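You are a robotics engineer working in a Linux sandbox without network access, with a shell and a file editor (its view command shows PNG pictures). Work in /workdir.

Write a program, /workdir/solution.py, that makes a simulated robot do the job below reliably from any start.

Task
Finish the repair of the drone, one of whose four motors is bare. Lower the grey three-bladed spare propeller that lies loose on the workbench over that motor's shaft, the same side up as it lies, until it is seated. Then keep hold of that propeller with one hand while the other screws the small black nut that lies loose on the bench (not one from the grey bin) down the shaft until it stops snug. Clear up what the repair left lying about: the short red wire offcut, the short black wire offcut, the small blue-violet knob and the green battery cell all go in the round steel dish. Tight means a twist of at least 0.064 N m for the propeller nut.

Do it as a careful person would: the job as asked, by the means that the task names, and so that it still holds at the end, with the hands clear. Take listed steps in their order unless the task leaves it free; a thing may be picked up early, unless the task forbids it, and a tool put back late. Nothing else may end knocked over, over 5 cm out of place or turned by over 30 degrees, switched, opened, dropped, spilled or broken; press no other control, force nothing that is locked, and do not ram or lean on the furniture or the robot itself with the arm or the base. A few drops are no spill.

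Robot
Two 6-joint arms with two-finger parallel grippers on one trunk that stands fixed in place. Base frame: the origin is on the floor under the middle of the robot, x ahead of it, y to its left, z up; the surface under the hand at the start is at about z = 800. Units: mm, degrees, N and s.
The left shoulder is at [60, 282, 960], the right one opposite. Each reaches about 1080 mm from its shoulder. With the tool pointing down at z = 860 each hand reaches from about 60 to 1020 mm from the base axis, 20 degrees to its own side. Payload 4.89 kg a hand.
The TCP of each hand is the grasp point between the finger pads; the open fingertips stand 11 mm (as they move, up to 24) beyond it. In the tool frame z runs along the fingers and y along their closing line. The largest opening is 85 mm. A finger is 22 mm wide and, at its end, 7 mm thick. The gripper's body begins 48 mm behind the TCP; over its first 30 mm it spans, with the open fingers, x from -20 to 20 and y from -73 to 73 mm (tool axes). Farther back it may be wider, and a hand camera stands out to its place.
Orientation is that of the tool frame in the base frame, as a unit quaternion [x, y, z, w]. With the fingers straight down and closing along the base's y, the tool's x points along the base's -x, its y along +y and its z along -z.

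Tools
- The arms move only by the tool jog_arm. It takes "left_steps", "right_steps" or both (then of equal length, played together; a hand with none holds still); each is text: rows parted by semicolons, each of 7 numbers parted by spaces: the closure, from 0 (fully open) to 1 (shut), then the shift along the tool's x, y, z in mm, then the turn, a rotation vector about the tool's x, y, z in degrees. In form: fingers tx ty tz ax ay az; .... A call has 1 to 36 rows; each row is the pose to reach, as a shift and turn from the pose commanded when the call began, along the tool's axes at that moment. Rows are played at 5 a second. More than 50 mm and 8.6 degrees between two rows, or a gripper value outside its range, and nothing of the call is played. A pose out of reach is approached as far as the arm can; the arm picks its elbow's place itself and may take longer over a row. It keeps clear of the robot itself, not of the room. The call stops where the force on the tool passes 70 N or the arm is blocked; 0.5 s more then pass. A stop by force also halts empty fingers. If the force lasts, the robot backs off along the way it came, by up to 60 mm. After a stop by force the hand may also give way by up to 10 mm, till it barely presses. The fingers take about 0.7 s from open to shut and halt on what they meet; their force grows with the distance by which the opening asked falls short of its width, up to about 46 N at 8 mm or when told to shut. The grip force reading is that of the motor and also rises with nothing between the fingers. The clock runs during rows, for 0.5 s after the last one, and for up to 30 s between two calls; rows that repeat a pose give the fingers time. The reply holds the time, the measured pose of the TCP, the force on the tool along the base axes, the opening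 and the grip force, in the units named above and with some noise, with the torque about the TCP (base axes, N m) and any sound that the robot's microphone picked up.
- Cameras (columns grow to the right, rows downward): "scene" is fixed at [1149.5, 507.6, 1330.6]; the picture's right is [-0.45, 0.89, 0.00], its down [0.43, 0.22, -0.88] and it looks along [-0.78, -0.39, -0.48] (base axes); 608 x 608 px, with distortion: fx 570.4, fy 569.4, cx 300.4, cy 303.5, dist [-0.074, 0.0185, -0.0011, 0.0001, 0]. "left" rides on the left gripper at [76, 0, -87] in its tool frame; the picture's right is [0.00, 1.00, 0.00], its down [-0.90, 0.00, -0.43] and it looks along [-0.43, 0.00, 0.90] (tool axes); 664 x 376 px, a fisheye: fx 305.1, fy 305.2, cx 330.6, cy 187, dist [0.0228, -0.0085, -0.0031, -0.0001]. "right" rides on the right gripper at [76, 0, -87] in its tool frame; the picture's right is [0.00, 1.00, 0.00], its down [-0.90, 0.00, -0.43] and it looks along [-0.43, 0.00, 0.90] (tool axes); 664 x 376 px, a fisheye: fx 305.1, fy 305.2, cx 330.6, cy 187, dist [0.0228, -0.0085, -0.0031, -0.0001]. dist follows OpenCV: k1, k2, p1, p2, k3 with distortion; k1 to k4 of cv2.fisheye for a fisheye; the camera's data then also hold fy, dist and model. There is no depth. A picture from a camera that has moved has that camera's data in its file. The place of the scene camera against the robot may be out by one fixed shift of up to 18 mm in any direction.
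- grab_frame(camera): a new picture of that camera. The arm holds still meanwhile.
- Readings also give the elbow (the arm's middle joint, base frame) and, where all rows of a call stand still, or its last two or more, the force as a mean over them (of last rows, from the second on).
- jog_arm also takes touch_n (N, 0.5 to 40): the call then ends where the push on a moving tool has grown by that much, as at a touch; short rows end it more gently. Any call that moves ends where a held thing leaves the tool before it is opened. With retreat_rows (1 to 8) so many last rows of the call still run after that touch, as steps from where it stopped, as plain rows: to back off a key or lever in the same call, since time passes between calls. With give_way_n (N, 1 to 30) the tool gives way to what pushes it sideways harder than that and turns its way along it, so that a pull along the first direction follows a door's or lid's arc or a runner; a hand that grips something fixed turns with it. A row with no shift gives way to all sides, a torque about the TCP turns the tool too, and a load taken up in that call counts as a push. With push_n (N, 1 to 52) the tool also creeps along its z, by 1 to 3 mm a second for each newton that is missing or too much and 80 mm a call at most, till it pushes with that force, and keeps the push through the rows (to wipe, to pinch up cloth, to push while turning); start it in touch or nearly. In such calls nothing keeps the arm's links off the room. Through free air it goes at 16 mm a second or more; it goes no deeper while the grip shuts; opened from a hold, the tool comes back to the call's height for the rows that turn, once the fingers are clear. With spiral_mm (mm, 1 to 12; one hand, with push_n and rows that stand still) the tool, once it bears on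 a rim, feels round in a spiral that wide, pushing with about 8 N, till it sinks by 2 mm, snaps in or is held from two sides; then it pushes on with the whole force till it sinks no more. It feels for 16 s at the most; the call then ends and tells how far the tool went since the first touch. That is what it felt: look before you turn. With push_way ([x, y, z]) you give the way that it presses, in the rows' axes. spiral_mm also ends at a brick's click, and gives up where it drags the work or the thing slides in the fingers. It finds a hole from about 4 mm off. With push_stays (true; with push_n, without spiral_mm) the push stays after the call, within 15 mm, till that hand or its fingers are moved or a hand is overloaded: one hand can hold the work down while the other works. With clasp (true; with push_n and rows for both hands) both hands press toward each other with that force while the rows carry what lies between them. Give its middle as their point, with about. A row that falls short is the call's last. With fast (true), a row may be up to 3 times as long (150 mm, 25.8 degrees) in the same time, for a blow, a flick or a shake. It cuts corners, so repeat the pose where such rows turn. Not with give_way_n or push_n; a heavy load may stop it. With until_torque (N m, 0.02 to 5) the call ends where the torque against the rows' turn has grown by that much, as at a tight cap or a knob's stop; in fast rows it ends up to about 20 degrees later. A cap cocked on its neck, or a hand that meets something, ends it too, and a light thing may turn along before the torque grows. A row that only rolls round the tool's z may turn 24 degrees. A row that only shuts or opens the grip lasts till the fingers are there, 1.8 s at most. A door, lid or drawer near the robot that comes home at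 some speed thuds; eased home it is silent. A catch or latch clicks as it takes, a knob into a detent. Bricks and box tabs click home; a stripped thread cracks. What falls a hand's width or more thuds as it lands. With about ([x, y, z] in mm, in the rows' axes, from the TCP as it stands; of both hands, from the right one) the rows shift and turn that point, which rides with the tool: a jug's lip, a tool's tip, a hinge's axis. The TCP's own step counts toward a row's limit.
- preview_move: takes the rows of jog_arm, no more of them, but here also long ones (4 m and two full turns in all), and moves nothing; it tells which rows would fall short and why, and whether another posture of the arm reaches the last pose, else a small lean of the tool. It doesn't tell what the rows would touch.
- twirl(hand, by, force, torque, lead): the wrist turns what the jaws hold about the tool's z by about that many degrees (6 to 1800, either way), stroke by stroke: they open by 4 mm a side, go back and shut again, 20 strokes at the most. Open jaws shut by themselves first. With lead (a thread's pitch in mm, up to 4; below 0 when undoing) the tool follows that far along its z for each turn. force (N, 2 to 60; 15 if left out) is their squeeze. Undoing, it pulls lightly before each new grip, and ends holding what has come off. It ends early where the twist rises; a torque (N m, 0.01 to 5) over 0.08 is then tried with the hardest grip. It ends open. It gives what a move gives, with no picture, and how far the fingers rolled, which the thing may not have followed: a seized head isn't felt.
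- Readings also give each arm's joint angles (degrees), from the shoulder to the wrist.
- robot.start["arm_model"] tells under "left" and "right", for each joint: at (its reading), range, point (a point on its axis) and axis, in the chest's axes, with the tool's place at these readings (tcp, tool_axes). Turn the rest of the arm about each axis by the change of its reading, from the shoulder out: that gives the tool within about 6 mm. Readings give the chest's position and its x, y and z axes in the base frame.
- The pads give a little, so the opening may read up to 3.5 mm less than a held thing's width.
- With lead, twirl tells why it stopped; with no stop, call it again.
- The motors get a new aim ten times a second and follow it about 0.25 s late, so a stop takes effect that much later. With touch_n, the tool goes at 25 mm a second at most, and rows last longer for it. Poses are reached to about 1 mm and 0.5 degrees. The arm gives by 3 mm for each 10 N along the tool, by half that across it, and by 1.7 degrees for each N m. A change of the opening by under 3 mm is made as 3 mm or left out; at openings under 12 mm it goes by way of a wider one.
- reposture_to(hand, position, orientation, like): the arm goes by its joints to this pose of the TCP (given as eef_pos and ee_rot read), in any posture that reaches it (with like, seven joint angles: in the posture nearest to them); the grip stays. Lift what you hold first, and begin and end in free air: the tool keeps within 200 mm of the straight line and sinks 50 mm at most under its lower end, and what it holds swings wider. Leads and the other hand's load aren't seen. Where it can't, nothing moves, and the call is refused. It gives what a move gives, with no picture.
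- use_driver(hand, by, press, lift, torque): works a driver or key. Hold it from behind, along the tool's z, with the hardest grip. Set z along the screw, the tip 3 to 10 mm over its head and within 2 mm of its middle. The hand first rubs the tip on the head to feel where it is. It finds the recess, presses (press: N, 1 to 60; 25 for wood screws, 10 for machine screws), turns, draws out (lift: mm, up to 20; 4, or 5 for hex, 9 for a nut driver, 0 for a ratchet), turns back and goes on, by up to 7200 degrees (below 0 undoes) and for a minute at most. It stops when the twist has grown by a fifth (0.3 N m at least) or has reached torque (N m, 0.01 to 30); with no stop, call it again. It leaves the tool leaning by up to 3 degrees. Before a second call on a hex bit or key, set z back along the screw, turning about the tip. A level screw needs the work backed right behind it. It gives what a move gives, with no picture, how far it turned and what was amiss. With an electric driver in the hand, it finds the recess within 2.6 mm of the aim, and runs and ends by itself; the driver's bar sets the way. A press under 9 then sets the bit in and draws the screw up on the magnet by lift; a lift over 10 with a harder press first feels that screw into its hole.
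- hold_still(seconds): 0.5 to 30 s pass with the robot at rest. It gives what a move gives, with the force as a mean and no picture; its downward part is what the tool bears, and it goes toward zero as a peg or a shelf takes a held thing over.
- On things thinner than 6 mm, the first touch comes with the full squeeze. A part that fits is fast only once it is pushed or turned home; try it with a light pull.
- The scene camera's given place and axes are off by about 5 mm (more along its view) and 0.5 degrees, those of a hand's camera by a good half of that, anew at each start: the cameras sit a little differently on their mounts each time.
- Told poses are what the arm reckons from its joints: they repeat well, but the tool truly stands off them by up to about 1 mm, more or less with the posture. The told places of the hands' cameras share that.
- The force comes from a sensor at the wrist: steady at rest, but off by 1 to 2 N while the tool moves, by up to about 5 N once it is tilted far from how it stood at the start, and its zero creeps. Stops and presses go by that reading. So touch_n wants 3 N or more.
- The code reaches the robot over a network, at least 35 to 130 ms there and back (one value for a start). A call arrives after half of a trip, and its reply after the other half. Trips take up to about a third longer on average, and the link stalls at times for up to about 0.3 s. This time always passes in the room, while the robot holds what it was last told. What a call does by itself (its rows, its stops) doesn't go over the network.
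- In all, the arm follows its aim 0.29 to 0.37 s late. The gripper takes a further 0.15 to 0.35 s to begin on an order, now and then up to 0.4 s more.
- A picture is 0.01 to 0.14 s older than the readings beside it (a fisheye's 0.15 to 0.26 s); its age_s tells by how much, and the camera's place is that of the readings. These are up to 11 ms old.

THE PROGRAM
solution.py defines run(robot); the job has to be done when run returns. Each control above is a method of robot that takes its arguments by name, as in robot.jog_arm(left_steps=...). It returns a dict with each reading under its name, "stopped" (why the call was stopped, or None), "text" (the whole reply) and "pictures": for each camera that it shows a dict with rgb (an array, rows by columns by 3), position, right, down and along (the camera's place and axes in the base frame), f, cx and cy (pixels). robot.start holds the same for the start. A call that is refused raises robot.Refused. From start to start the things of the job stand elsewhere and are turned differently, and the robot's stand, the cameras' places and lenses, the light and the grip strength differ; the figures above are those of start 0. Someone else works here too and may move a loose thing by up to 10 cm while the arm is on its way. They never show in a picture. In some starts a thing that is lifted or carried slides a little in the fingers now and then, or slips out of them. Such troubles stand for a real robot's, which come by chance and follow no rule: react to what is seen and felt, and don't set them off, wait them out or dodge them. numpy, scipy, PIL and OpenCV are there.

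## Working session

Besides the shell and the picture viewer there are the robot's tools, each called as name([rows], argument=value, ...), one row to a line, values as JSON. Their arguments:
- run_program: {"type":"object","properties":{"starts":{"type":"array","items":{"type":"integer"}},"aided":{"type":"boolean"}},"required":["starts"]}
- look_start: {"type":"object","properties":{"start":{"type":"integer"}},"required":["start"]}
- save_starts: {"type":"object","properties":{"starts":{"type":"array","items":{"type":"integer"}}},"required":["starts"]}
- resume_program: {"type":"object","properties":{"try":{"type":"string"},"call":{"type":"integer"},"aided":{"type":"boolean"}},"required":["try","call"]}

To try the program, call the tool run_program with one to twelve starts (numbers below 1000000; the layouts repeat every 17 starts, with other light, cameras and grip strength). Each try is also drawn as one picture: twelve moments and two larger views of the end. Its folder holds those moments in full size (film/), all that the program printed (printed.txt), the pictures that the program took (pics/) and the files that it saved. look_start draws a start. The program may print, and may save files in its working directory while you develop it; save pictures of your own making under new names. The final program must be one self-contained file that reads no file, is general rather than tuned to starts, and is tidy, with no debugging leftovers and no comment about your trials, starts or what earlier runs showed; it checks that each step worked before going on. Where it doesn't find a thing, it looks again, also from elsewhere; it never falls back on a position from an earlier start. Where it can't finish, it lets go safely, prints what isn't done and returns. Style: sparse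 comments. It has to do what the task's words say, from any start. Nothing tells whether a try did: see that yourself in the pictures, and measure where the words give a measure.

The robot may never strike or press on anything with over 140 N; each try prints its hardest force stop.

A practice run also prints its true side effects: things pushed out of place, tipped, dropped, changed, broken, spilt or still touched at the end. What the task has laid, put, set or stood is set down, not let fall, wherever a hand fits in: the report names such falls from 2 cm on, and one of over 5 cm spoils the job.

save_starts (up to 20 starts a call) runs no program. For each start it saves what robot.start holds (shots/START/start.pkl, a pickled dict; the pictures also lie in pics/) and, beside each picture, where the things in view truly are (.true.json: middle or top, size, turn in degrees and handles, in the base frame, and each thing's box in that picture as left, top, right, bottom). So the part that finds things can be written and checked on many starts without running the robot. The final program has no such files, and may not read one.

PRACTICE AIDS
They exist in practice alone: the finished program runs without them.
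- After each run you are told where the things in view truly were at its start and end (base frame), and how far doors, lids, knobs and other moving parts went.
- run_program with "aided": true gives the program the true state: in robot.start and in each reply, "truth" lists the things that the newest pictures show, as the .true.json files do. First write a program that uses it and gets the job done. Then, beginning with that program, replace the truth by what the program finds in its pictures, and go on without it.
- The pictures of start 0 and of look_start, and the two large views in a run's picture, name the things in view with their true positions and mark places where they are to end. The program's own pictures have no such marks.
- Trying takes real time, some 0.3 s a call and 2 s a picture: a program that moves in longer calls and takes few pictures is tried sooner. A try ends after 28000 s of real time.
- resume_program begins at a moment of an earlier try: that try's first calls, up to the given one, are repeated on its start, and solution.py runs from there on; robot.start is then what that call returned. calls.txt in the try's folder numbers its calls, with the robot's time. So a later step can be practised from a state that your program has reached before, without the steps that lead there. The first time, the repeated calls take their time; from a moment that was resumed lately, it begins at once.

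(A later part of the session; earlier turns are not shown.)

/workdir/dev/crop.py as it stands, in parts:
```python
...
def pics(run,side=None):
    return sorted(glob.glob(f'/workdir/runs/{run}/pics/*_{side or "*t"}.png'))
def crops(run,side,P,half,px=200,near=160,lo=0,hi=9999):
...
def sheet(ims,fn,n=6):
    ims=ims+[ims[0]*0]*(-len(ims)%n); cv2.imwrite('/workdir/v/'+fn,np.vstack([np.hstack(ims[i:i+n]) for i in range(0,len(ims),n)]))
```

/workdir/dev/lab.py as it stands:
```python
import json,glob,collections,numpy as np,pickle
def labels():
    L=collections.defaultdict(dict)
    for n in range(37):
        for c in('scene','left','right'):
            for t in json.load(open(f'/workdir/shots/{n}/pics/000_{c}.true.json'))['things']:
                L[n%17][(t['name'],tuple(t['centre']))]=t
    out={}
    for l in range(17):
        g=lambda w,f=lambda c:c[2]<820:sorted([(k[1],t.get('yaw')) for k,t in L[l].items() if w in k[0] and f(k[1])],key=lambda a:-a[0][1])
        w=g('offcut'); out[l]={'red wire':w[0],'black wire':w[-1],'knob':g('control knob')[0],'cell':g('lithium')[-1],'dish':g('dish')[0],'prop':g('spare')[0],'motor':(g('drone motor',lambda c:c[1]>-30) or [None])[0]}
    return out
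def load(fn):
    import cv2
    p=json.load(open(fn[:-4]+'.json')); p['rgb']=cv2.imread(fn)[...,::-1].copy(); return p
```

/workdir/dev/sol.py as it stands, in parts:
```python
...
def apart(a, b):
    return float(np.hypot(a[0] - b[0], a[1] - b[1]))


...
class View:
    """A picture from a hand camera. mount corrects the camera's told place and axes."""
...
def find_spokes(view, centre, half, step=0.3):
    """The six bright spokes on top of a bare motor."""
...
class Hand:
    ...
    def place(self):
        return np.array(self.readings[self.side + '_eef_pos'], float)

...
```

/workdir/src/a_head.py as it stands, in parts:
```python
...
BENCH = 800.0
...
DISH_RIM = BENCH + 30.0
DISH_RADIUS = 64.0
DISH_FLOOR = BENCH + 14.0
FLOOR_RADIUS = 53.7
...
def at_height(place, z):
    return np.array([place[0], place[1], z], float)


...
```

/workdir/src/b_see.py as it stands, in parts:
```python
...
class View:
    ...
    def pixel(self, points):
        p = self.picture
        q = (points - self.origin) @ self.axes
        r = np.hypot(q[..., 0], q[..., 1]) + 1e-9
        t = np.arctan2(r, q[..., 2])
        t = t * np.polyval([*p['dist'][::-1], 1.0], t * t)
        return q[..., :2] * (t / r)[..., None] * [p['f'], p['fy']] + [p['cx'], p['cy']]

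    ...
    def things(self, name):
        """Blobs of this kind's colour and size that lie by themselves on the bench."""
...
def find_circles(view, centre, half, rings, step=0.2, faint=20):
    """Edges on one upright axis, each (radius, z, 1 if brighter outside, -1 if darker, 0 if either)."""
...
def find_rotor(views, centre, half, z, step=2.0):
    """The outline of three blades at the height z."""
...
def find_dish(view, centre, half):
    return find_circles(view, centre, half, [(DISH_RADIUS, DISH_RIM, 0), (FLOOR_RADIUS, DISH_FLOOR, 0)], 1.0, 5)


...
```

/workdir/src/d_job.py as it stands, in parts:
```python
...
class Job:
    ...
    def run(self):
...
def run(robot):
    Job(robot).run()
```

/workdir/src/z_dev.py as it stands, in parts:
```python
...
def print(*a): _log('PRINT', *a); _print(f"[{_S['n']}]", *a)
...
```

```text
truly, at the start (base frame, mm): drone motor middle [752.0, 27.0, 859.0], turned to 0.0 degrees (shut 0.0, open 360.0); clockwise spare propeller middle [417.0, 424.0, 805.0], turned -28.0 degrees; lithium cell middle [451.0, -89.0, 809.0], turned -116.0 degrees; steel parts dish middle [479.0, -269.0, 815.0], turned -122.0 degrees; control knob middle [524.0, -134.0, 810.0], turned -32.0 degrees; wire offcut middle [536.0, 38.0, 802.0], turned 123.0 degrees; wire offcut middle [641.0, -132.0, 802.0], turned 155.0 degrees; deep kit box catch middle [635.0, -304.0, 854.0], turned to 90.0 degrees (shut 0.0, open 90.0); deep kit box catch middle [601.0, -385.0, 854.0], turned to 90.0 degrees (shut 0.0, open 90.0); pitch stick middle [688.0, 314.0, 861.0], turned to 0.0 degrees (shut -28.0, open 28.0); propeller nut middle [701.0, -160.0, 879.0], turned 180.0 degrees; servo plug middle [616.0, -388.0, 857.0], turned 167.0 degrees; joystick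 module middle [662.0, -344.0, 851.0], turned 67.0 degrees; anticlockwise propeller middle [692.0, -147.0, 873.0], turned 180.0 degrees; thumb stick middle [675.0, -350.0, 851.0], turned to -0.0 degrees (shut -25.0, open 25.0); drone motor middle [701.0, -160.0, 859.0], turned to -0.0 degrees (shut 0.0, open 360.0)
truly, at the end (base frame, mm): drone motor middle [752.0, 28.0, 859.0], turned to 1.3 degrees (shut 0.0, open 360.0); clockwise spare propeller middle [744.0, 42.0, 873.0], turned -176.0 degrees; lithium cell middle [510.0, -269.0, 823.0], turned -180.0 degrees; steel parts dish middle [479.0, -269.0, 815.0], turned -122.0 degrees; control knob middle [450.0, -270.0, 824.0], turned -66.0 degrees; wire offcut middle [469.0, -249.0, 816.0], turned -75.0 degrees; wire offcut middle [473.0, -292.0, 816.0], turned 99.0 degrees; deep kit box catch middle [601.0, -385.0, 854.0], turned to 90.0 degrees (shut 0.0, open 90.0); servo plug middle [616.0, -388.0, 857.0], turned 167.0 degrees; servo lead middle [663.0, -436.0, 863.0]; supply power button middle [540.0, -646.0, 829.0], slid to -0.0 (shut 0.0, open 3.0); plastic cell tub middle [585.0, 575.0, 818.0], turned -176.0 degrees; voltage knob middle [483.0, -728.0, 884.0], turned to 0.0 degrees (shut 0.0, open 270.0); deep kit box catch middle [635.0, -304.0, 854.0], turned to 90.0 degrees (shut 0.0, open 90.0); throttle stick middle [676.0, 406.0, 858.0], turned to -28.0 degrees (shut -28.0, open 28.0); output button middle [521.0, -679.0, 829.0], slid to -0.0 (shut 0.0, open 3.0)
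truly, parts that move: drone motor turns from 0 (shut) to 360 (open) degrees: 0 at the start, -0.6 to 1.9 on the way, 1.6 at the end; deep kit box catch turns from 0 (shut) to 90 (open) degrees: 90 at the start, 90 to 90 on the way, 90 at the end; deep kit box catch turns from 0 (shut) to 90 (open) degrees: 90 at the start, 90 to 90 on the way, 90 at the end; pitch stick turns from -28 (shut) to 28 (open) degrees: 0 at the start, 0 to 0 on the way, 0 at the end; thumb stick turns from -25 (shut) to 25 (open) degrees: -0 at the start, -0 to -0 on the way, -0 at the end; drone motor turns from 0 (shut) to 360 (open) degrees: -0 at the start, -0 to -0 on the way, 0 at the end; drone motor turns from 0 (shut) to 360 (open) degrees: 0 at the start, 0 to 1.3 on the way, 1.3 at the end; radio power switch slides from 0 (shut) to 8 (open) mm: -0 at the start, -0 to -0 on the way, -0 at the end

start 207: the program ran to its end; ended at 978 s after 846 calls; force stops 0; side effects: none; picture: runs/033_start207/film.png
truly, at the start (base frame, mm): drone motor middle [752.0, -23.0, 859.0], turned to 0.0 degrees (shut 0.0, open 360.0); clockwise spare propeller middle [381.0, 274.0, 805.0], turned -97.0 degrees; lithium cell middle [434.0, -119.0, 809.0], turned 165.0 degrees; steel parts dish middle [478.0, -317.0, 815.0], turned -34.0 degrees; control knob middle [554.0, -132.0, 810.0], turned -176.0 degrees; wire offcut middle [525.0, -80.0, 802.0], turned 8.0 degrees; wire offcut middle [593.0, -220.0, 802.0], turned -91.0 degrees; pitch stick middle [688.0, 264.0, 861.0], turned to 0.0 degrees (shut -28.0, open 28.0); radio power switch middle [684.0, 314.0, 846.0], slid to -0.0 (shut 0.0, open 8.0); throttle stick middle [676.0, 356.0, 858.0], turned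 to -28.0 degrees (shut -28.0, open 28.0); glass fuse middle [596.0, 200.0, 802.0], turned -90.0 degrees; radio transmitter middle [690.0, 310.0, 821.0], turned -90.0 degrees; arming switch middle [720.0, 372.0, 858.0], turned to -0.0 degrees (shut 0.0, open 40.0); deep kit box catch middle [601.0, -434.0, 854.0], turned to 90.0 degrees (shut 0.0, open 90.0); deep kit box catch middle [636.0, -354.0, 854.0], turned to 90.0 degrees (shut 0.0, open 90.0); servo plug middle [616.0, -438.0, 857.0], turned 167.0 degrees
truly, at the end (base frame, mm): drone motor middle [752.0, -23.0, 859.0], turned to 0.0 degrees (shut 0.0, open 360.0); clockwise spare propeller middle [381.0, 274.0, 805.0], turned -97.0 degrees; lithium cell middle [505.0, -318.0, 823.0], turned 180.0 degrees; steel parts dish middle [478.0, -317.0, 815.0], turned -34.0 degrees; control knob middle [554.0, -132.0, 810.0], turned -176.0 degrees; wire offcut middle [525.0, -80.0, 802.0], turned 8.0 degrees; wire offcut middle [593.0, -220.0, 802.0], turned -91.0 degrees; deep kit box catch middle [601.0, -434.0, 854.0], turned to 90.0 degrees (shut 0.0, open 90.0); servo plug middle [616.0, -438.0, 857.0], turned 167.0 degrees; plastic cell tub middle [585.0, 525.0, 818.0], turned -176.0 degrees; deep kit box catch middle [636.0, -354.0, 854.0], turned to 90.0 degrees (shut 0.0, open 90.0); servo lead middle [663.0, -486.0, 863.0]; nut driver middle [430.0, 631.0, 812.0], turned -90.0 degrees; joystick module middle [662.0, -394.0, 851.0], turned 67.0 degrees; servo horn middle [687.0, -491.0, 866.0], turned to -0.0 degrees (shut -90.0, open 90.0); thumb stick middle [675.0, -400.0, 851.0], turned to -0.0 degrees (shut -25.0, open 25.0)
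truly, parts that move: drone motor turns from 0 (shut) to 360 (open) degrees: 0 at the start, 0 to 0 on the way, 0 at the end; pitch stick turns from -28 (shut) to 28 (open) degrees: 0 at the start, 0 to 0 on the way, 0 at the end; radio power switch slides from 0 (shut) to 8 (open) mm: -0 at the start, -0 to -0 on the way, -0 at the end; throttle stick turns from -28 (shut) to 28 (open) degrees: -28 at the start, -28 to -28 on the way, -28 at the end; arming switch turns from 0 (shut) to 40 (open) degrees: -0 at the start, -0 to -0 on the way, -0 at the end; deep kit box catch turns from 0 (shut) to 90 (open) degrees: 90 at the start, 90 to 90 on the way, 90 at the end; deep kit box catch turns from 0 (shut) to 90 (open) degrees: 90 at the start, 90 to 90 on the way, 90 at the end; deep kit box catch turns from 0 (shut) to 90 (open) degrees: 90 at the start, 90 to 90 on the way, 90 at the end
r: it is nowhere to be seen
NOT DONE: fit the propeller
NOT DONE: screw down the nut
put the red wire in the dish: the right hand did not get there (out of reach)
put the red wire in the dish: the right hand did not get there (out of reach)
put the red wire in the dish: the right hand did not get there (out of reach)
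put the red wire in the dish: the right hand did not get there (out of reach)
put the red wire in the dish: the right hand did not get there (out of reach)
put the red wire in the dish: the right hand did not get there (out of reach)
put the red wire in the dish: the right hand did not get there (out of reach)
put the red wire in the dish: the right hand did not get there (out of reach)
NOT DONE: put the red wire in the dish
put the black wire in the dish: the right hand did not get there (out of reach)
put the black wire in the dish: the right hand did not get there (out of reach)
put the black wire in the dish: the right hand did not get there (out of reach)
put the black wire in the dish: the right hand did not get there (out of reach)
put the black wire in the dish: the right hand did not get there (out of reach)
put the black wire in the dish: the right hand did not get there (out of reach)
put the black wire in the dish: the right hand did not get there (out of reach)
put the black wire in the dish: the right hand did not get there (out of reach)
NOT DONE: put the black wire in the dish
put the knob in the dish: the right hand did not get there (out of reach)
put the knob in the dish: the right hand did not get there (out of reach)
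put the knob in the dish: the right hand did not get there (out of reach)
put the knob in the dish: the right hand did not get there (out of reach)
put the knob in the dish: the right hand did not get there (out of reach)
put the knob in the dish: the right hand did not get there (out of reach)
put the knob in the dish: the right hand did not get there (out of reach)
put the knob in the dish: the right hand did not get there (out of reach)
NOT DONE: put the knob in the dish
put the cell in the dish: the right hand did not get there (out of reach)
put the cell in the dish: the right hand did not get there (out of reach)
put the cell in the dish: the right hand did not get there (out of reach)
put the cell in the dish: the right hand did not get there (out of reach)
put the cell in the dish: the right hand did not get there (out of reach)
put the cell in the dish: the right hand did not get there (out of reach)

start 208: the program ran to its end; ended at 555 s after 256 calls; force stops 0; side effects: none; picture: runs/033_start208/film.png
truly, at the start (base frame, mm): drone motor middle [702.0, -23.0, 859.0], turned to 0.0 degrees (shut 0.0, open 360.0); clockwise spare propeller middle [312.0, 356.0, 805.0], turned 143.0 degrees; lithium cell middle [324.0, -94.0, 809.0], turned -18.0 degrees; steel parts dish middle [381.0, -343.0, 815.0], turned -124.0 degrees; control knob middle [419.0, -186.0, 810.0], turned -125.0 degrees; wire offcut middle [392.0, -63.0, 802.0], turned 76.0 degrees; wire offcut middle [485.0, -212.0, 802.0], turned 80.0 degrees; servo horn middle [637.0, -491.0, 866.0], turned to -0.0 degrees (shut -90.0, open 90.0); servo lead middle [613.0, -486.0, 863.0]; servo plug middle [566.0, -438.0, 857.0], turned 167.0 degrees; thumb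 stick middle [625.0, -400.0, 851.0], turned to -0.0 degrees (shut -25.0, open 25.0); joystick module middle [612.0, -394.0, 851.0], turned 67.0 degrees; deep kit box catch middle [551.0, -434.0, 854.0], turned to 90.0 degrees (shut 0.0, open 90.0); deep kit box catch middle [586.0, -354.0, 854.0], turned to 90.0 degrees (shut 0.0, open 90.0); relay middle [655.0, -428.0, 846.0], turned 170.0 degrees; buzzer middle [656.0, -386.0, 846.0], turned 170.0 degrees
truly, at the end (base frame, mm): drone motor middle [702.0, -22.0, 859.0], turned to -1.4 degrees (shut 0.0, open 360.0); clockwise spare propeller middle [694.0, -36.0, 873.0], turned -55.0 degrees; lithium cell middle [412.0, -343.0, 823.0], turned 0.0 degrees; steel parts dish middle [381.0, -343.0, 815.0], turned -124.0 degrees; control knob middle [353.0, -344.0, 824.0], turned -170.0 degrees; wire offcut middle [372.0, -323.0, 816.0], turned -77.0 degrees; wire offcut middle [377.0, -366.0, 816.0], turned 101.0 degrees; deep kit box catch middle [551.0, -434.0, 854.0], turned to 90.0 degrees (shut 0.0, open 90.0); servo plug middle [566.0, -438.0, 857.0], turned 167.0 degrees; servo lead middle [613.0, -486.0, 863.0]; plastic cell tub middle [535.0, 525.0, 818.0], turned -176.0 degrees; deep kit box catch middle [586.0, -354.0, 854.0], turned to 90.0 degrees (shut 0.0, open 90.0); joystick module middle [612.0, -394.0, 851.0], turned 67.0 degrees; thumb stick middle [625.0, -400.0, 851.0], turned to -0.0 degrees (shut -25.0, open 25.0); throttle stick middle [626.0, 356.0, 858.0], turned to -28.0 degrees (shut -28.0, open 28.0); servo middle [643.0, -489.0, 851.0], turned 173.0 degrees
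truly, parts that move: drone motor turns from 0 (shut) to 360 (open) degrees: 0 at the start, -1.4 to 0 on the way, -1.4 at the end; servo horn turns from -90 (shut) to 90 (open) degrees: -0 at the start, -0 to -0 on the way, -0 at the end; thumb stick turns from -25 (shut) to 25 (open) degrees: -0 at the start, -0 to -0 on the way, -0 at the end; deep kit box catch turns from 0 (shut) to 90 (open) degrees: 90 at the start, 90 to 90 on the way, 90 at the end; deep kit box catch turns from 0 (shut) to 90 (open) degrees: 90 at the start, 90 to 90 on the way, 90 at the end; pitch stick turns from -28 (shut) to 28 (open) degrees: 0 at the start, 0 to 0 on the way, 0 at the end; deep kit box catch turns from 0 (shut) to 90 (open) degrees: 90 at the start, 90 to 90 on the way, 90 at the end; throttle stick turns from -28 (shut) to 28 (open) degrees: -28 at the start, -28 to -28 on the way, -28 at the end

start 209: the program ran to its end; ended at 543 s after 255 calls; force stops 0; side effects: none; picture: runs/033_start209/film.png
truly, at the start (base frame, mm): drone motor middle [702.0, 77.0, 859.0], turned to 0.0 degrees (shut 0.0, open 360.0); clockwise spare propeller middle [420.0, 389.0, 805.0], turned 169.0 degrees; lithium cell middle [302.0, -89.0, 809.0], turned -28.0 degrees; steel parts dish middle [382.0, -226.0, 815.0], turned -53.0 degrees; control knob middle [407.0, 14.0, 810.0], turned -27.0 degrees; wire offcut middle [492.0, 31.0, 802.0], turned -81.0 degrees; wire offcut middle [568.0, -61.0, 802.0], turned -134.0 degrees; pitch stick middle [638.0, 364.0, 861.0], turned to 0.0 degrees (shut -28.0, open 28.0); radio power switch middle [634.0, 414.0, 846.0], slid to -0.0 (shut 0.0, open 8.0); throttle stick middle [626.0, 456.0, 858.0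], turned to -28.0 degrees (shut -28.0, open 28.0); arming switch middle [670.0, 472.0, 858.0], turned to -0.0 degrees (shut 0.0, open 40.0); radio transmitter middle [640.0, 410.0, 821.0], turned -90.0 degrees; glass fuse middle [546.0, 300.0, 802.0], turned -90.0 degrees; propeller nut middle [651.0, -110.0, 879.0], turned -180.0 degrees; anticlockwise propeller middle [642.0, -97.0, 873.0], turned -180.0 degrees; deep kit box catch middle [586.0, -254.0, 854.0], turned to 90.0 degrees (shut 0.0, open 90.0)
truly, at the end (base frame, mm): drone motor middle [702.0, 78.0, 859.0], turned to -1.2 degrees (shut 0.0, open 360.0); clockwise spare propeller middle [718.0, 80.0, 873.0], turned 73.0 degrees; lithium cell middle [407.0, -225.0, 823.0], turned 0.0 degrees; steel parts dish middle [382.0, -226.0, 815.0], turned -53.0 degrees; control knob middle [354.0, -226.0, 824.0], turned -67.0 degrees; wire offcut middle [376.0, -204.0, 816.0], turned 80.0 degrees; wire offcut middle [373.0, -248.0, 816.0], turned -101.0 degrees; deep kit box catch middle [551.0, -334.0, 854.0], turned to 90.0 degrees (shut 0.0, open 90.0); servo plug middle [566.0, -338.0, 857.0], turned 167.0 degrees; supply power button middle [490.0, -596.0, 829.0], slid to -0.0 (shut 0.0, open 3.0); voltage knob middle [433.0, -677.0, 884.0], turned to 0.0 degrees (shut 0.0, open 270.0); servo lead middle [613.0, -386.0, 863.0]; output button middle [471.0, -629.0, 829.0], slid to -0.0 (shut 0.0, open 3.0); throttle stick middle [626.0, 456.0, 858.0], turned to -28.0 degrees (shut -28.0, open 28.0); bench power supply middle [511.0, -670.0, 864.0], turned -120.0 degrees; radio power switch middle [634.0, 414.0, 846.0], slid to -0.0 (shut 0.0, open 8.0)
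truly, parts that move: drone motor turns from 0 (shut) to 360 (open) degrees: 0 at the start, -1.2 to 0 on the way, -1.2 at the end; pitch stick turns from -28 (shut) to 28 (open) degrees: 0 at the start, 0 to 0 on the way, 0 at the end; radio power switch slides from 0 (shut) to 8 (open) mm: -0 at the start, -0 to -0 on the way, -0 at the end; throttle stick turns from -28 (shut) to 28 (open) degrees: -28 at the start, -28 to -28 on the way, -28 at the end; arming switch turns from 0 (shut) to 40 (open) degrees: -0 at the start, -0 to -0 on the way, -0 at the end; deep kit box catch turns from 0 (shut) to 90 (open) degrees: 90 at the start, 90 to 90 on the way, 90 at the end; supply power button slides from 0 (shut) to 3 (open) mm: -0 at the start, -0 to -0 on the way, -0 at the end; voltage knob turns from 0 (shut) to 270 (open) degrees: 0 at the start, 0 to 0 on the way, 0 at the end

start 210: the program ran to its end; ended at 559 s after 261 calls; force stops 0; side effects: none; picture: runs/033_start210/film.png
truly, at the start (base frame, mm): drone motor middle [752.0, 27.0, 859.0], turned to 0.0 degrees (shut 0.0, open 360.0); clockwise spare propeller middle [482.0, 403.0, 805.0], turned 145.0 degrees; lithium cell middle [412.0, -44.0, 809.0], turned -48.0 degrees; steel parts dish middle [496.0, -175.0, 815.0], turned -172.0 degrees; control knob middle [495.0, -71.0, 810.0], turned -171.0 degrees; wire offcut middle [536.0, 64.0, 802.0], turned -89.0 degrees; wire offcut middle [568.0, -59.0, 802.0], turned -43.0 degrees; pitch stick middle [688.0, 314.0, 861.0], turned to 0.0 degrees (shut -28.0, open 28.0); throttle stick middle [676.0, 406.0, 858.0], turned to -28.0 degrees (shut -28.0, open 28.0); radio power switch middle [684.0, 364.0, 846.0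], slid to -0.0 (shut 0.0, open 8.0); radio transmitter middle [690.0, 360.0, 821.0], turned -90.0 degrees; arming switch middle [721.0, 422.0, 858.0], turned to -0.0 degrees (shut 0.0, open 40.0); glass fuse middle [596.0, 250.0, 802.0], turned -90.0 degrees; masking tape middle [490.0, 170.0, 812.0], turned 180.0 degrees; propeller nut middle [701.0, -160.0, 879.0], turned 180.0 degrees; deep kit box catch middle [635.0, -304.0, 854.0], turned to 90.0 degrees (shut 0.0, open 90.0)
truly, at the end (base frame, mm): drone motor middle [752.0, 27.0, 859.0], turned to 152.3 degrees (shut 0.0, open 360.0); clockwise spare propeller middle [746.0, 42.0, 873.0], turned -180.0 degrees; lithium cell middle [513.0, -174.0, 823.0], turned 0.0 degrees; steel parts dish middle [496.0, -175.0, 815.0], turned -172.0 degrees; control knob middle [468.0, -175.0, 824.0], turned 164.0 degrees; wire offcut middle [491.0, -151.0, 816.0], turned 78.0 degrees; wire offcut middle [491.0, -196.0, 816.0], turned 101.0 degrees; deep kit box catch middle [601.0, -385.0, 854.0], turned to 90.0 degrees (shut 0.0, open 90.0); servo plug middle [616.0, -388.0, 857.0], turned 167.0 degrees; servo lead middle [663.0, -436.0, 863.0]; supply power button middle [540.0, -646.0, 829.0], slid to -0.0 (shut 0.0, open 3.0); plastic cell tub middle [585.0, 575.0, 818.0], turned -176.0 degrees; voltage knob middle [483.0, -728.0, 884.0], turned to 0.0 degrees (shut 0.0, open 270.0); throttle stick middle [676.0, 406.0, 858.0], turned to -28.0 degrees (shut -28.0, open 28.0); deep kit box catch middle [635.0, -304.0, 854.0], turned to 90.0 degrees (shut 0.0, open 90.0); output button middle [521.0, -679.0, 829.0], slid to -0.0 (shut 0.0, open 3.0)
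truly, parts that move: drone motor turns from 0 (shut) to 360 (open) degrees: 0 at the start, 0 to 152.3 on the way, 152.3 at the end; pitch stick turns from -28 (shut) to 28 (open) degrees: 0 at the start, 0 to 0 on the way, 0 at the end; throttle stick turns from -28 (shut) to 28 (open) degrees: -28 at the start, -28 to -28 on the way, -28 at the end; radio power switch slides from 0 (shut) to 8 (open) mm: -0 at the start, -0 to -0 on the way, -0 at the end; arming switch turns from 0 (shut) to 40 (open) degrees: -0 at the start, -0 to -0 on the way, -0 at the end; deep kit box catch turns from 0 (shut) to 90 (open) degrees: 90 at the start, 90 to 90 on the way, 90 at the end; deep kit box catch turns from 0 (shut) to 90 (open) degrees: 90 at the start, 90 to 90 on the way, 90 at the end; supply power button slides from 0 (shut) to 3 (open) mm: -0 at the start, -0 to -0 on the way, -0 at the end

start 211: the program ran to its end; ended at 540 s after 258 calls; force stops 0; side effects: none; picture: runs/033_start211/film.png
truly, at the start (base frame, mm): drone motor middle [802.0, 27.0, 859.0], turned to 0.0 degrees (shut 0.0, open 360.0); clockwise spare propeller middle [522.0, 399.0, 805.0], turned 60.0 degrees; lithium cell middle [417.0, -82.0, 809.0], turned -99.0 degrees; steel parts dish middle [519.0, -254.0, 815.0], turned 23.0 degrees; control knob middle [553.0, -43.0, 810.0], turned -17.0 degrees; wire offcut middle [582.0, 64.0, 802.0], turned 123.0 degrees; wire offcut middle [691.0, -144.0, 802.0], turned -19.0 degrees; deep kit box catch middle [685.0, -304.0, 854.0], turned to 90.0 degrees (shut 0.0, open 90.0); deep kit box catch middle [651.0, -385.0, 854.0], turned to 90.0 degrees (shut 0.0, open 90.0); propeller nut middle [751.0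, -160.0, 879.0], turned 180.0 degrees; servo plug middle [666.0, -388.0, 857.0], turned 167.0 degrees; anticlockwise propeller middle [742.0, -147.0, 873.0], turned 180.0 degrees; joystick module middle [712.0, -344.0, 851.0], turned 67.0 degrees; drone motor middle [751.0, -160.0, 859.0], turned to -0.0 degrees (shut 0.0, open 360.0); thumb stick middle [725.0, -350.0, 851.0], turned to -0.0 degrees (shut -25.0, open 25.0); sensor board middle [731.0, -289.0, 833.0], turned -113.0 degrees
truly, at the end (base frame, mm): drone motor middle [802.0, 27.0, 859.0], turned to -0.5 degrees (shut 0.0, open 360.0); clockwise spare propeller middle [793.0, 14.0, 873.0], turned -55.0 degrees; lithium cell middle [546.0, -252.0, 823.0], turned 180.0 degrees; steel parts dish middle [519.0, -254.0, 815.0], turned 23.0 degrees; control knob middle [489.0, -253.0, 824.0], turned -87.0 degrees; wire offcut middle [511.0, -231.0, 816.0], turned -79.0 degrees; wire offcut middle [512.0, -275.0, 816.0], turned -97.0 degrees; deep kit box catch middle [651.0, -385.0, 854.0], turned to 90.0 degrees (shut 0.0, open 90.0); servo plug middle [666.0, -388.0, 857.0], turned 167.0 degrees; voltage knob middle [533.0, -728.0, 884.0], turned to 0.0 degrees (shut 0.0, open 270.0); marker pen middle [380.0, -710.0, 809.0], turned -100.0 degrees; plastic cell tub middle [635.0, 575.0, 818.0], turned -176.0 degrees; output button middle [571.0, -679.0, 829.0], slid to -0.0 (shut 0.0, open 3.0); servo lead middle [713.0, -436.0, 863.0]; deep kit box catch middle [685.0, -304.0, 854.0], turned to 90.0 degrees (shut 0.0, open 90.0); throttle stick middle [726.0, 406.0, 858.0], turned to -28.0 degrees (shut -28.0, open 28.0)
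truly, parts that move: drone motor turns from 0 (shut) to 360 (open) degrees: 0 at the start, -0.7 to 0 on the way, -0.5 at the end; deep kit box catch turns from 0 (shut) to 90 (open) degrees: 90 at the start, 90 to 90 on the way, 90 at the end; deep kit box catch turns from 0 (shut) to 90 (open) degrees: 90 at the start, 90 to 90 on the way, 90 at the end; drone motor turns from 0 (shut) to 360 (open) degrees: -0 at the start, -0 to -0 on the way, 0 at the end; thumb stick turns from -25 (shut) to 25 (open) degrees: -0 at the start, -0 to -0 on the way, -0 at the end; drone motor turns from 0 (shut) to 360 (open) degrees: 0 at the start, -0.7 to 0 on the way, -0.5 at the end; pitch stick turns from -28 (shut) to 28 (open) degrees: 0 at the start, 0 to 0 on the way, 0 at the end; throttle stick turns from -28 (shut) to 28 (open) degrees: -28 at the start, -28 to -28 on the way, -28 at the end
```

```bash
cd /workdir; uniq -c runs/033_start207/printed.txt | head -8; ls runs/033_start207/pics | wc -l; ls runs/033_start207/pics | head -24 | tr '\n' ' '; head -40 runs/033_start207/calls.txt | tr '\n' ';'; cat dev/crop.py
```

```text
      8 fit the propeller: it is nowhere to be seen
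      1 NOT DONE: fit the propeller
      1 NOT DONE: screw down the nut
      8 put the red wire in the dish: the right hand did not get there (out of reach)
      1 NOT DONE: put the red wire in the dish
      8 put the black wire in the dish: the right hand did not get there (out of reach)
      1 NOT DONE: put the black wire in the dish
      8 put the knob in the dish: the right hand did not get there (out of reach)
486
000_left.json 000_left.png 000_right.json 000_right.png 000_scene.json 000_scene.png 003_left.json 003_left.png 006_left.json 006_left.png 010_right.json 010_right.png 012_right.json 012_right.png 014_right.json 014_right.png 020_left.json 020_left.png 024_left.json 024_left.png 027_left.json 027_left.png 031_left.json 031_left.png 1 1.7 s jog_arm;2 3.8 s jog_arm;3 3.9 s grab_frame;4 6.4 s jog_arm;5 6.5 s grab_frame;6 9.2 s jog_arm;7 11.8 s jog_arm;8 11.9 s grab_frame;9 13.6 s jog_arm;10 13.7 s grab_frame;11 15.4 s jog_arm;12 15.5 s grab_frame;13 17.6 s jog_arm;14 25.8 s preview_move;15 27.1 s jog_arm;16 27.1 s grab_frame;17 29.9 s preview_move;18 31.4 s jog_arm;19 31.5 s grab_frame;20 33.1 s preview_move;21 34.8 s jog_arm;22 34.9 s grab_frame;23 36.8 s preview_move;24 39.0 s jog_arm;25 39.1 s grab_frame;26 41.8 s preview_move;27 43.9 s jog_arm;28 44.0 s grab_frame;29 45.8 s preview_move;30 47.5 s jog_arm;31 47.6 s grab_frame;32 50.0 s preview_move;33 52.9 s jog_arm;34 53.0 s grab_frame;35 55.1 s preview_move;36 57.2 s jog_arm;37 57.3 s grab_frame;38 59.4 s preview_move;39 61.1 s jog_arm;40 61.2 s grab_frame;import sys,glob,json,numpy as np,cv2
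sys.path.insert(0,'/workdir/dev')
from lab import load
from sol import *
def pics(run,side=None):
    return sorted(glob.glob(f'/workdir/runs/{run}/pics/*_{side or "*t"}.png'))
def crops(run,side,P,half,px=200,near=160,lo=0,hi=9999):
    out=[]
    for fn in pics(run,side):
        k=int(fn.split('/')[-1].split('_')[0]); p=load(fn)
        if lo<=k<=hi and apart(p['position'],P)<near:
            v=View(p,np.zeros(6)); u=v.pixel(np.array(P,float)); s=half*305/np.linalg.norm(v.origin-P)
            if not(0<u[0]<664 and 0<u[1]<376): continue
            M=np.array([[px/2/s,0,px/2-u[0]*px/2/s],[0,px/2/s,px/2-u[1]*px/2/s]])
            im=cv2.warpAffine(p['rgb'],M,(px,px),flags=cv2.INTER_CUBIC)[...,::-1].copy()
            cv2.putText(im,str(k),(2,14),0,.5,(0,0,255),1); out.append(im)
    return out
def sheet(ims,fn,n=6):
    ims=ims+[ims[0]*0]*(-len(ims)%n); cv2.imwrite('/workdir/v/'+fn,np.vstack([np.hstack(ims[i:i+n]) for i in range(0,len(ims),n)]))
```

View /workdir/runs/033_start207/film.png

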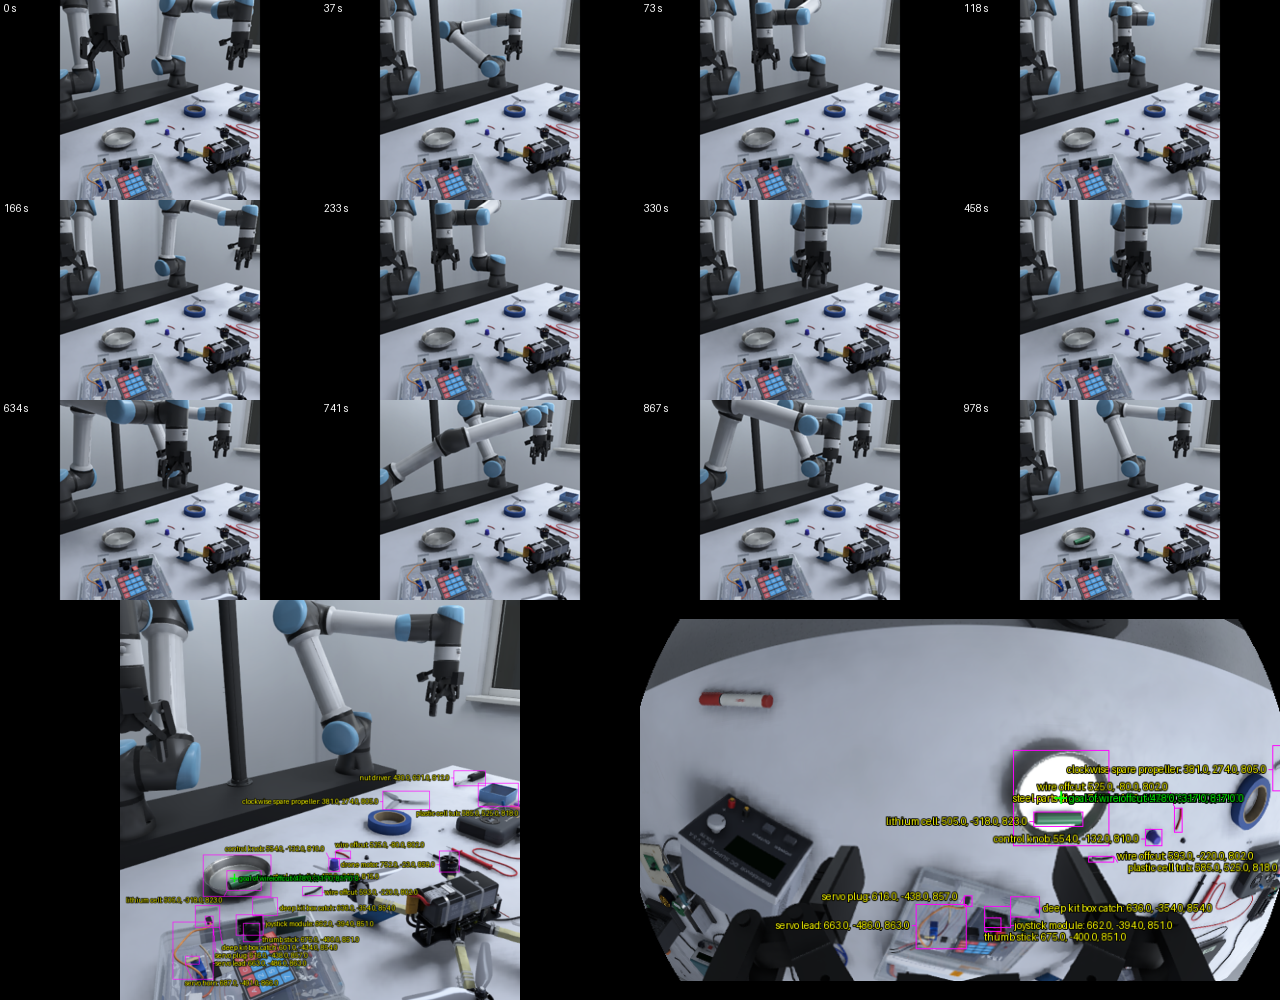

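```bash
cd /workdir; cp solution.py dev/sol.py; cat > /tmp/q.py <<'E'
import sys; sys.path.insert(0,'/workdir/dev')
from crop import *
P=np.array([752,-23,867.5]); n=0
for fn in pics('033_start207','left')[1:45]:
    p=load(fn); v=View(p,np.zeros(6))
    if apart(v.origin,P)<260:
        a=find_spokes(v,P,15,0.3); b=find_spokes(v,P,15,0.6); c=find_spokes(v,v.centre,0.65*v.half,0.6)
        print(fn[-12:],v.origin.round(),round(a.score,2),round(b.score,2),b.place.round()[:2],'wide',round(c.score,2),c.place.round()[:2], 'half',round(.65*v.half), v.centre.round()[:2])
ims=crops('033_start207','left',P,25,near=260,hi=140)[:6]+crops('030_start105','left',P,25,near=260,hi=40)[:6]
sheet(ims,'a.png')
E
python3 /tmp/q.py
```

```text
006_left.png [ 654.   60. 1107.] 0.3 0.27 [755. -28.] wide 0.27 [755. -28.] half 220 [694.  60.]
050_left.png [ 684.  119. 1117.] 0.27 0.25 [754. -28.] wide 0.26 [754. -28.] half 227 [725. 119.]
088_left.png [ 684.  119. 1117.] 0.27 0.25 [754. -28.] wide 0.25 [754. -28.] half 227 [725. 119.]
156_left.png [ 684.  119. 1116.] 0.26 0.24 [754. -28.] wide 0.24 [754. -28.] half 226 [725. 119.]
188_left.png [ 684.  121. 1116.] 0.26 0.25 [755. -28.] wide 0.25 [755. -28.] half 226 [725. 121.]
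```

View /workdir/v/a.png

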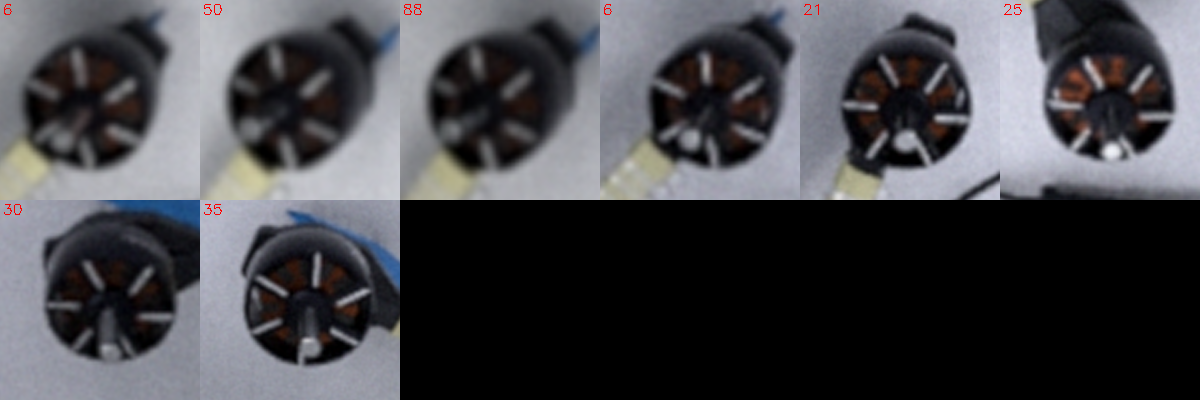

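```bash
cd /workdir; cat dev/lab.py; python3 - <<'E'
import sys; sys.path.insert(0,'/workdir/dev')
from lab import *
L=labels(3); print(type(L), L if len(str(L))<900 else str(L)[:900])
E
nproc
```

```text
import json,glob,collections,numpy as np,pickle
def labels():
    L=collections.defaultdict(dict)
    for n in range(37):
        for c in('scene','left','right'):
            for t in json.load(open(f'/workdir/shots/{n}/pics/000_{c}.true.json'))['things']:
                L[n%17][(t['name'],tuple(t['centre']))]=t
    out={}
    for l in range(17):
        g=lambda w,f=lambda c:c[2]<820:sorted([(k[1],t.get('yaw')) for k,t in L[l].items() if w in k[0] and f(k[1])],key=lambda a:-a[0][1])
        w=g('offcut'); out[l]={'red wire':w[0],'black wire':w[-1],'knob':g('control knob')[0],'cell':g('lithium')[-1],'dish':g('dish')[0],'prop':g('spare')[0],'motor':(g('drone motor',lambda c:c[1]>-30) or [None])[0]}
    return out
def load(fn):
    import cv2
    p=json.load(open(fn[:-4]+'.json')); p['rgb']=cv2.imread(fn)[...,::-1].copy(); return p
2Traceback (most recent call last):
  File "<stdin>", line 3, in <module>
TypeError: labels() takes 0 positional arguments but 1 was given
```

```bash
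cd /workdir; cat > dev/mg.py <<'E'
import sys; sys.path.insert(0,'/workdir/dev')
from crop import *
import lab, os
from multiprocessing import Pool
L=lab.labels()
def one(run):
    n=int(run.split('start')[1]); T=L[n%17]
    le=[View(load(f),np.zeros(6)) for f in pics(run,'left')[1:3]]; ri=[View(load(f),np.zeros(6)) for f in pics(run,'right')[1:4]]
    def sharp(v):
        g=v.picture['rgb'].mean(2); a=cv2.GaussianBlur(g,(0,0),0.7); b=cv2.GaussianBlur(g,(0,0),1.5); c=cv2.GaussianBlur(g,(0,0),3)
        return np.percentile(abs(a-b),99)/np.percentile(abs(b-c),99)
    out=f'{run[:3]}/{n:<4d} sharp {sharp(le[1]):.2f} {sharp(ri[0]):.2f} |'
    m=[find_spokes(v,v.centre,.65*v.half,.6) for v in le]
    out+=' motor '+' '.join(f'{s.score:.2f}'+('*' if s.place[0]>690 and min(abs(s.place[0]-x) for x in(702,752,802))<12 and min(abs(s.place[1]-y) for y in(-23,27,77))<12 else ' ') for s in m)
    m=[find_rotor([v],v.centre,.65*v.half,BENCH+5,2.) for v in le]
    out+=' prop '+' '.join(f'{s.score:.2f}'+('*' if apart(s.place,T['prop'][0])<30 else ' ') for s in m)
    m=[find_dish(v,v.centre,.65*v.half) for v in ri]
    out+=' dish '+' '.join(f'{s.score:.2f}'+('*' if apart(s.place,T['dish'][0])<20 else ' ') for s in m)
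    for k in ('red wire','black wire','knob','cell'):
        out+=' '+str(sum(any(apart(t.place,T[k][0])<15 for t in v.things(k)) for v in le+ri))
    return out
if __name__=='__main__':
    runs=[r for r in sorted(os.listdir('runs')) if r[:3] in sys.argv[1:]]
    with Pool(2) as p:
        for o in p.imap(one,runs): print(o)
E
python3 dev/mg.py 029 030 032 033
```

```text
029/10   sharp 0.97 0.80 | motor 0.17  0.43* prop 0.54* 0.37  dish 0.19  0.20* 0.48* 2 2 1 1
029/14   sharp 0.86 1.02 | motor 0.18  0.39* prop 0.50* 0.37  dish 0.15  0.31  0.56* 2 2 2 1
029/16   sharp 0.74 0.67 | motor 0.13  0.38* prop 0.57* 0.38  dish 0.18  0.32* 0.49* 3 1 2 1
029/17   sharp 0.89 0.82 | motor 0.16  0.43* prop 0.47* 0.37  dish 0.18  0.51* 0.46* 3 2 1 1
029/18   sharp 0.93 0.92 | motor 0.15  0.43* prop 0.52* 0.36  dish 0.17  0.48* 0.39* 3 3 2 2
029/22   sharp 0.86 0.87 | motor 0.18  0.41* prop 0.54* 0.38  dish 0.17  0.17  0.42* 3 2 1 1
029/26   sharp 0.84 0.90 | motor 0.19  0.41* prop 0.59* 0.36  dish 0.15  0.31  0.55* 2 2 2 1
029/6    sharp 0.72 0.88 | motor 0.15  0.34* prop 0.56* 0.37  dish 0.19  0.39* 0.49* 3 2 2 1
030/100  sharp 0.92 0.81 | motor 0.18  0.37* prop 0.60* 0.37  dish 0.18  0.28* 0.35* 2 2 1 1
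030/101  sharp 0.72 0.76 | motor 0.15  0.34* prop 0.61* 0.39  dish 0.18  0.26* 0.45* 3 1 2 1
030/102  sharp 0.91 0.91 | motor 0.16  0.41* prop 0.51* 0.37  dish 0.18  0.54* 0.46* 3 2 1 1
030/103  sharp 0.69 0.80 | motor 0.13  0.32* prop 0.53* 0.38  dish 0.19  0.47* 0.40* 2 3 2 2
030/104  sharp 0.84 0.82 | motor 0.15  0.39* prop 0.55* 0.37  dish 0.19  0.48* 0.48* 3 4 2 2
030/105  sharp 0.80 0.82 | motor 0.16  0.36* prop 0.54* 0.35  dish 0.15  0.46* 0.42* 2 4 2 1
030/106  sharp 0.75 0.86 | motor 0.17  0.35* prop 0.40* 0.38  dish 0.16  0.32  0.59* 1 2 1 1
030/107  sharp 0.86 0.84 | motor 0.18  0.38* prop 0.64* 0.38  dish 0.21  0.18  0.50* 3 2 1 1
030/108  sharp 0.86 0.84 | motor 0.15  0.38* prop 0.61* 0.39  dish 0.19  0.46* 0.50* 3 2 2 1
030/109  sharp 0.75 0.95 | motor 0.15  0.30* prop 0.60* 0.37  dish 0.17  0.54* 0.49* 2 3 1 1
030/110  sharp 0.74 0.85 | motor 0.16  0.37* prop 0.56* 0.40  dish 0.18  0.28* 0.60* 3 3 1 2
030/111  sharp 0.82 0.80 | motor 0.18  0.32* prop 0.63* 0.37  dish 0.17  0.33  0.41* 2 2 2 1
032/112  sharp 0.90 0.96 | motor 0.16  0.39* prop 0.53* 0.35  dish 0.20  0.19* 0.44* 2 2 1 1
032/113  sharp 0.71 0.85 | motor 0.15  0.33* prop 0.50* 0.36  dish 0.19  0.47* 0.42* 2 3 3 1
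032/114  sharp 0.70 0.82 | motor 0.17  0.33* prop 0.58* 0.37  dish 0.19  0.16  0.43* 2 2 2 2
033/200  sharp 0.88 0.75 | motor 0.16  0.36* prop 0.59* 0.34  dish 0.18  0.48* 0.51* 3 3 2 1
033/201  sharp 0.87 0.84 | motor 0.18  0.36* prop 0.46* 0.37  dish 0.14  0.29  0.32* 2 2 2 1
033/202  sharp 0.92 0.93 | motor 0.19  0.37* prop 0.64* 0.37  dish 0.17  0.27* 0.37* 2 2 1 1
033/203  sharp 0.76 0.88 | motor 0.15  0.38* prop 0.52* 0.32  dish 0.18  0.24* 0.45* 3 1 2 1
033/204  sharp 0.94 0.73 | motor 0.17  0.45* prop 0.49* 0.37  dish 0.17  0.51* 0.46* 3 2 1 1
033/205  sharp 0.89 0.84 | motor 0.15  0.38* prop 0.58* 0.36  dish 0.17  0.59* 0.45* 2 3 2 2
033/206  sharp 0.87 0.86 | motor 0.15  0.40* prop 0.53* 0.37  dish 0.18  0.43* 0.43* 3 4 2 2
033/207  sharp 0.68 0.71 | motor 0.15  0.27* prop 0.58* 0.36  dish 0.17  0.42  0.29* 2 4 2 2
033/208  sharp 0.82 0.81 | motor 0.18  0.32* prop 0.38* 0.38  dish 0.16  0.33  0.43* 1 2 1 1
033/209  sharp 0.76 0.68 | motor 0.17  0.35* prop 0.58* 0.40  dish 0.19  0.17  0.44* 3 2 1 1
033/210  sharp 0.91 0.83 | motor 0.16  0.40* prop 0.57* 0.37  dish 0.19  0.41* 0.49* 3 2 2 1
033/211  sharp 0.70 0.89 | motor 0.15  0.29* prop 0.55* 0.37  dish 0.17  0.54* 0.45* 2 3 1 1
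```

```bash
cd /workdir; cat > /tmp/q.py <<'E'
import sys; sys.path.insert(0,'/workdir/dev')
from crop import *
import lab
L=lab.labels(); ims=[]
for run in ['033_start207','033_start201','030_start100','033_start202','029_start18','030_start110']:
    T=L[int(run.split('start')[1])%17]; P=np.array(T['dish'][0],float); P[2]=830
    c=crops(run,'right',P,85,near=330,lo=1)
    ims+=c[:3]+[c[len(c)//2],c[-2],c[-1]]
sheet([cv2.resize(i,(170,170)) for i in ims],'a.png')
E
python3 /tmp/q.py
```

```text
(no output)
```

View /workdir/v/a.png

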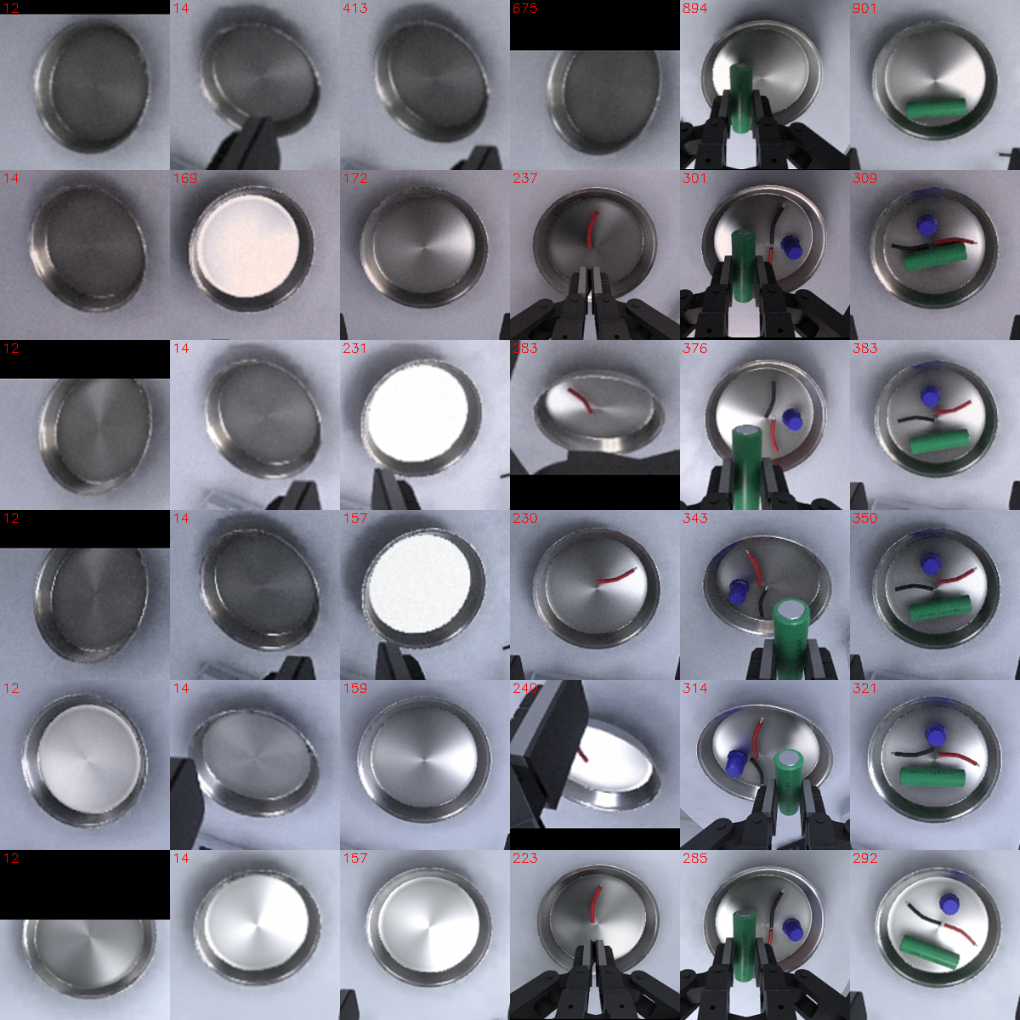

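```bash
cd /workdir; cat > dev/mg2.py <<'E'
import sys; sys.path.insert(0,'/workdir/dev')
from crop import *
import lab, os
from multiprocessing import Pool
cv2.setNumThreads(1)
L=lab.labels()
OPT=[5,2.5,1.2]
def fd(v,c,h,f): return find_circles(v,c,h,[(DISH_RADIUS,DISH_RIM,0),(FLOOR_RADIUS,DISH_FLOOR,0)],1.0,f)
def one(run):
    n=int(run.split('start')[1]); T=L[n%17]; P=at_height(T['dish'][0],830); out=[]
    R=[load(f) for f in pics(run,'right')[1:]]
    for k,p in enumerate(R[:70]):
        v=View(p,np.zeros(6)); d=apart(v.origin,P); h=v.origin[2]
        u=v.pixel(P)
        if k==2: kind='over'
        elif d<130 and h>1030 and 60<u[1]<300 and k>2: kind='close'
        elif d<130 and h<1030 and 40<u[1]<300: kind='carry'
        else: kind=None
        if kind: out.append((kind,run,[(fd(v,P,12,f).score) for f in OPT]))
    F=[load(f) for f in pics(run,'left')[1:]]
    for p in F[:2]+F[2:16:4]+R[:1]:
        v=View(p,np.zeros(6))
        if np.abs(v.centre-P)[:2].max()>.65*v.half+60: out.append(('false',run,[fd(v,v.centre,.65*v.half,f).score for f in OPT]))
    return out
if __name__=='__main__':
    runs=[r for r in sorted(os.listdir('runs')) if r[:3] in sys.argv[1:]]
    with Pool(2) as p: A=sum(p.map(one,runs),[])
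    for kind in('over','close','carry','false'):
        a=np.array([x[2] for x in A if x[0]==kind]); print(kind,len(a))
        for j,f in enumerate(OPT): print('  ',f,np.percentile(a[:,j],[0,2,10,50,90,98,100]).round(2))
E
time python3 dev/mg2.py 029 030 033
```

```text
over 32
   5 [0.29 0.31 0.37 0.46 0.55 0.59 0.6 ]
   2.5 [0.36 0.38 0.45 0.55 0.63 0.67 0.68]
   1.2 [0.42 0.44 0.52 0.61 0.68 0.73 0.73]
close 247
   5 [0.35 0.38 0.42 0.48 0.54 0.61 0.65]
   2.5 [0.42 0.47 0.51 0.57 0.63 0.69 0.73]
   1.2 [0.47 0.53 0.58 0.63 0.69 0.75 0.78]
carry 123
   5 [0.24 0.28 0.31 0.36 0.43 0.47 0.54]
   2.5 [0.29 0.33 0.37 0.43 0.5  0.53 0.62]
   1.2 [0.33 0.36 0.41 0.48 0.55 0.59 0.67]
false 178
   5 [0.14 0.15 0.16 0.18 0.42 0.45 0.49]
   2.5 [0.18 0.18 0.19 0.21 0.51 0.56 0.59]
   1.2 [0.19 0.2  0.21 0.25 0.6  0.66 0.68]
real	1m24.364s
user	2m33.593s
sys	0m11.523s
```

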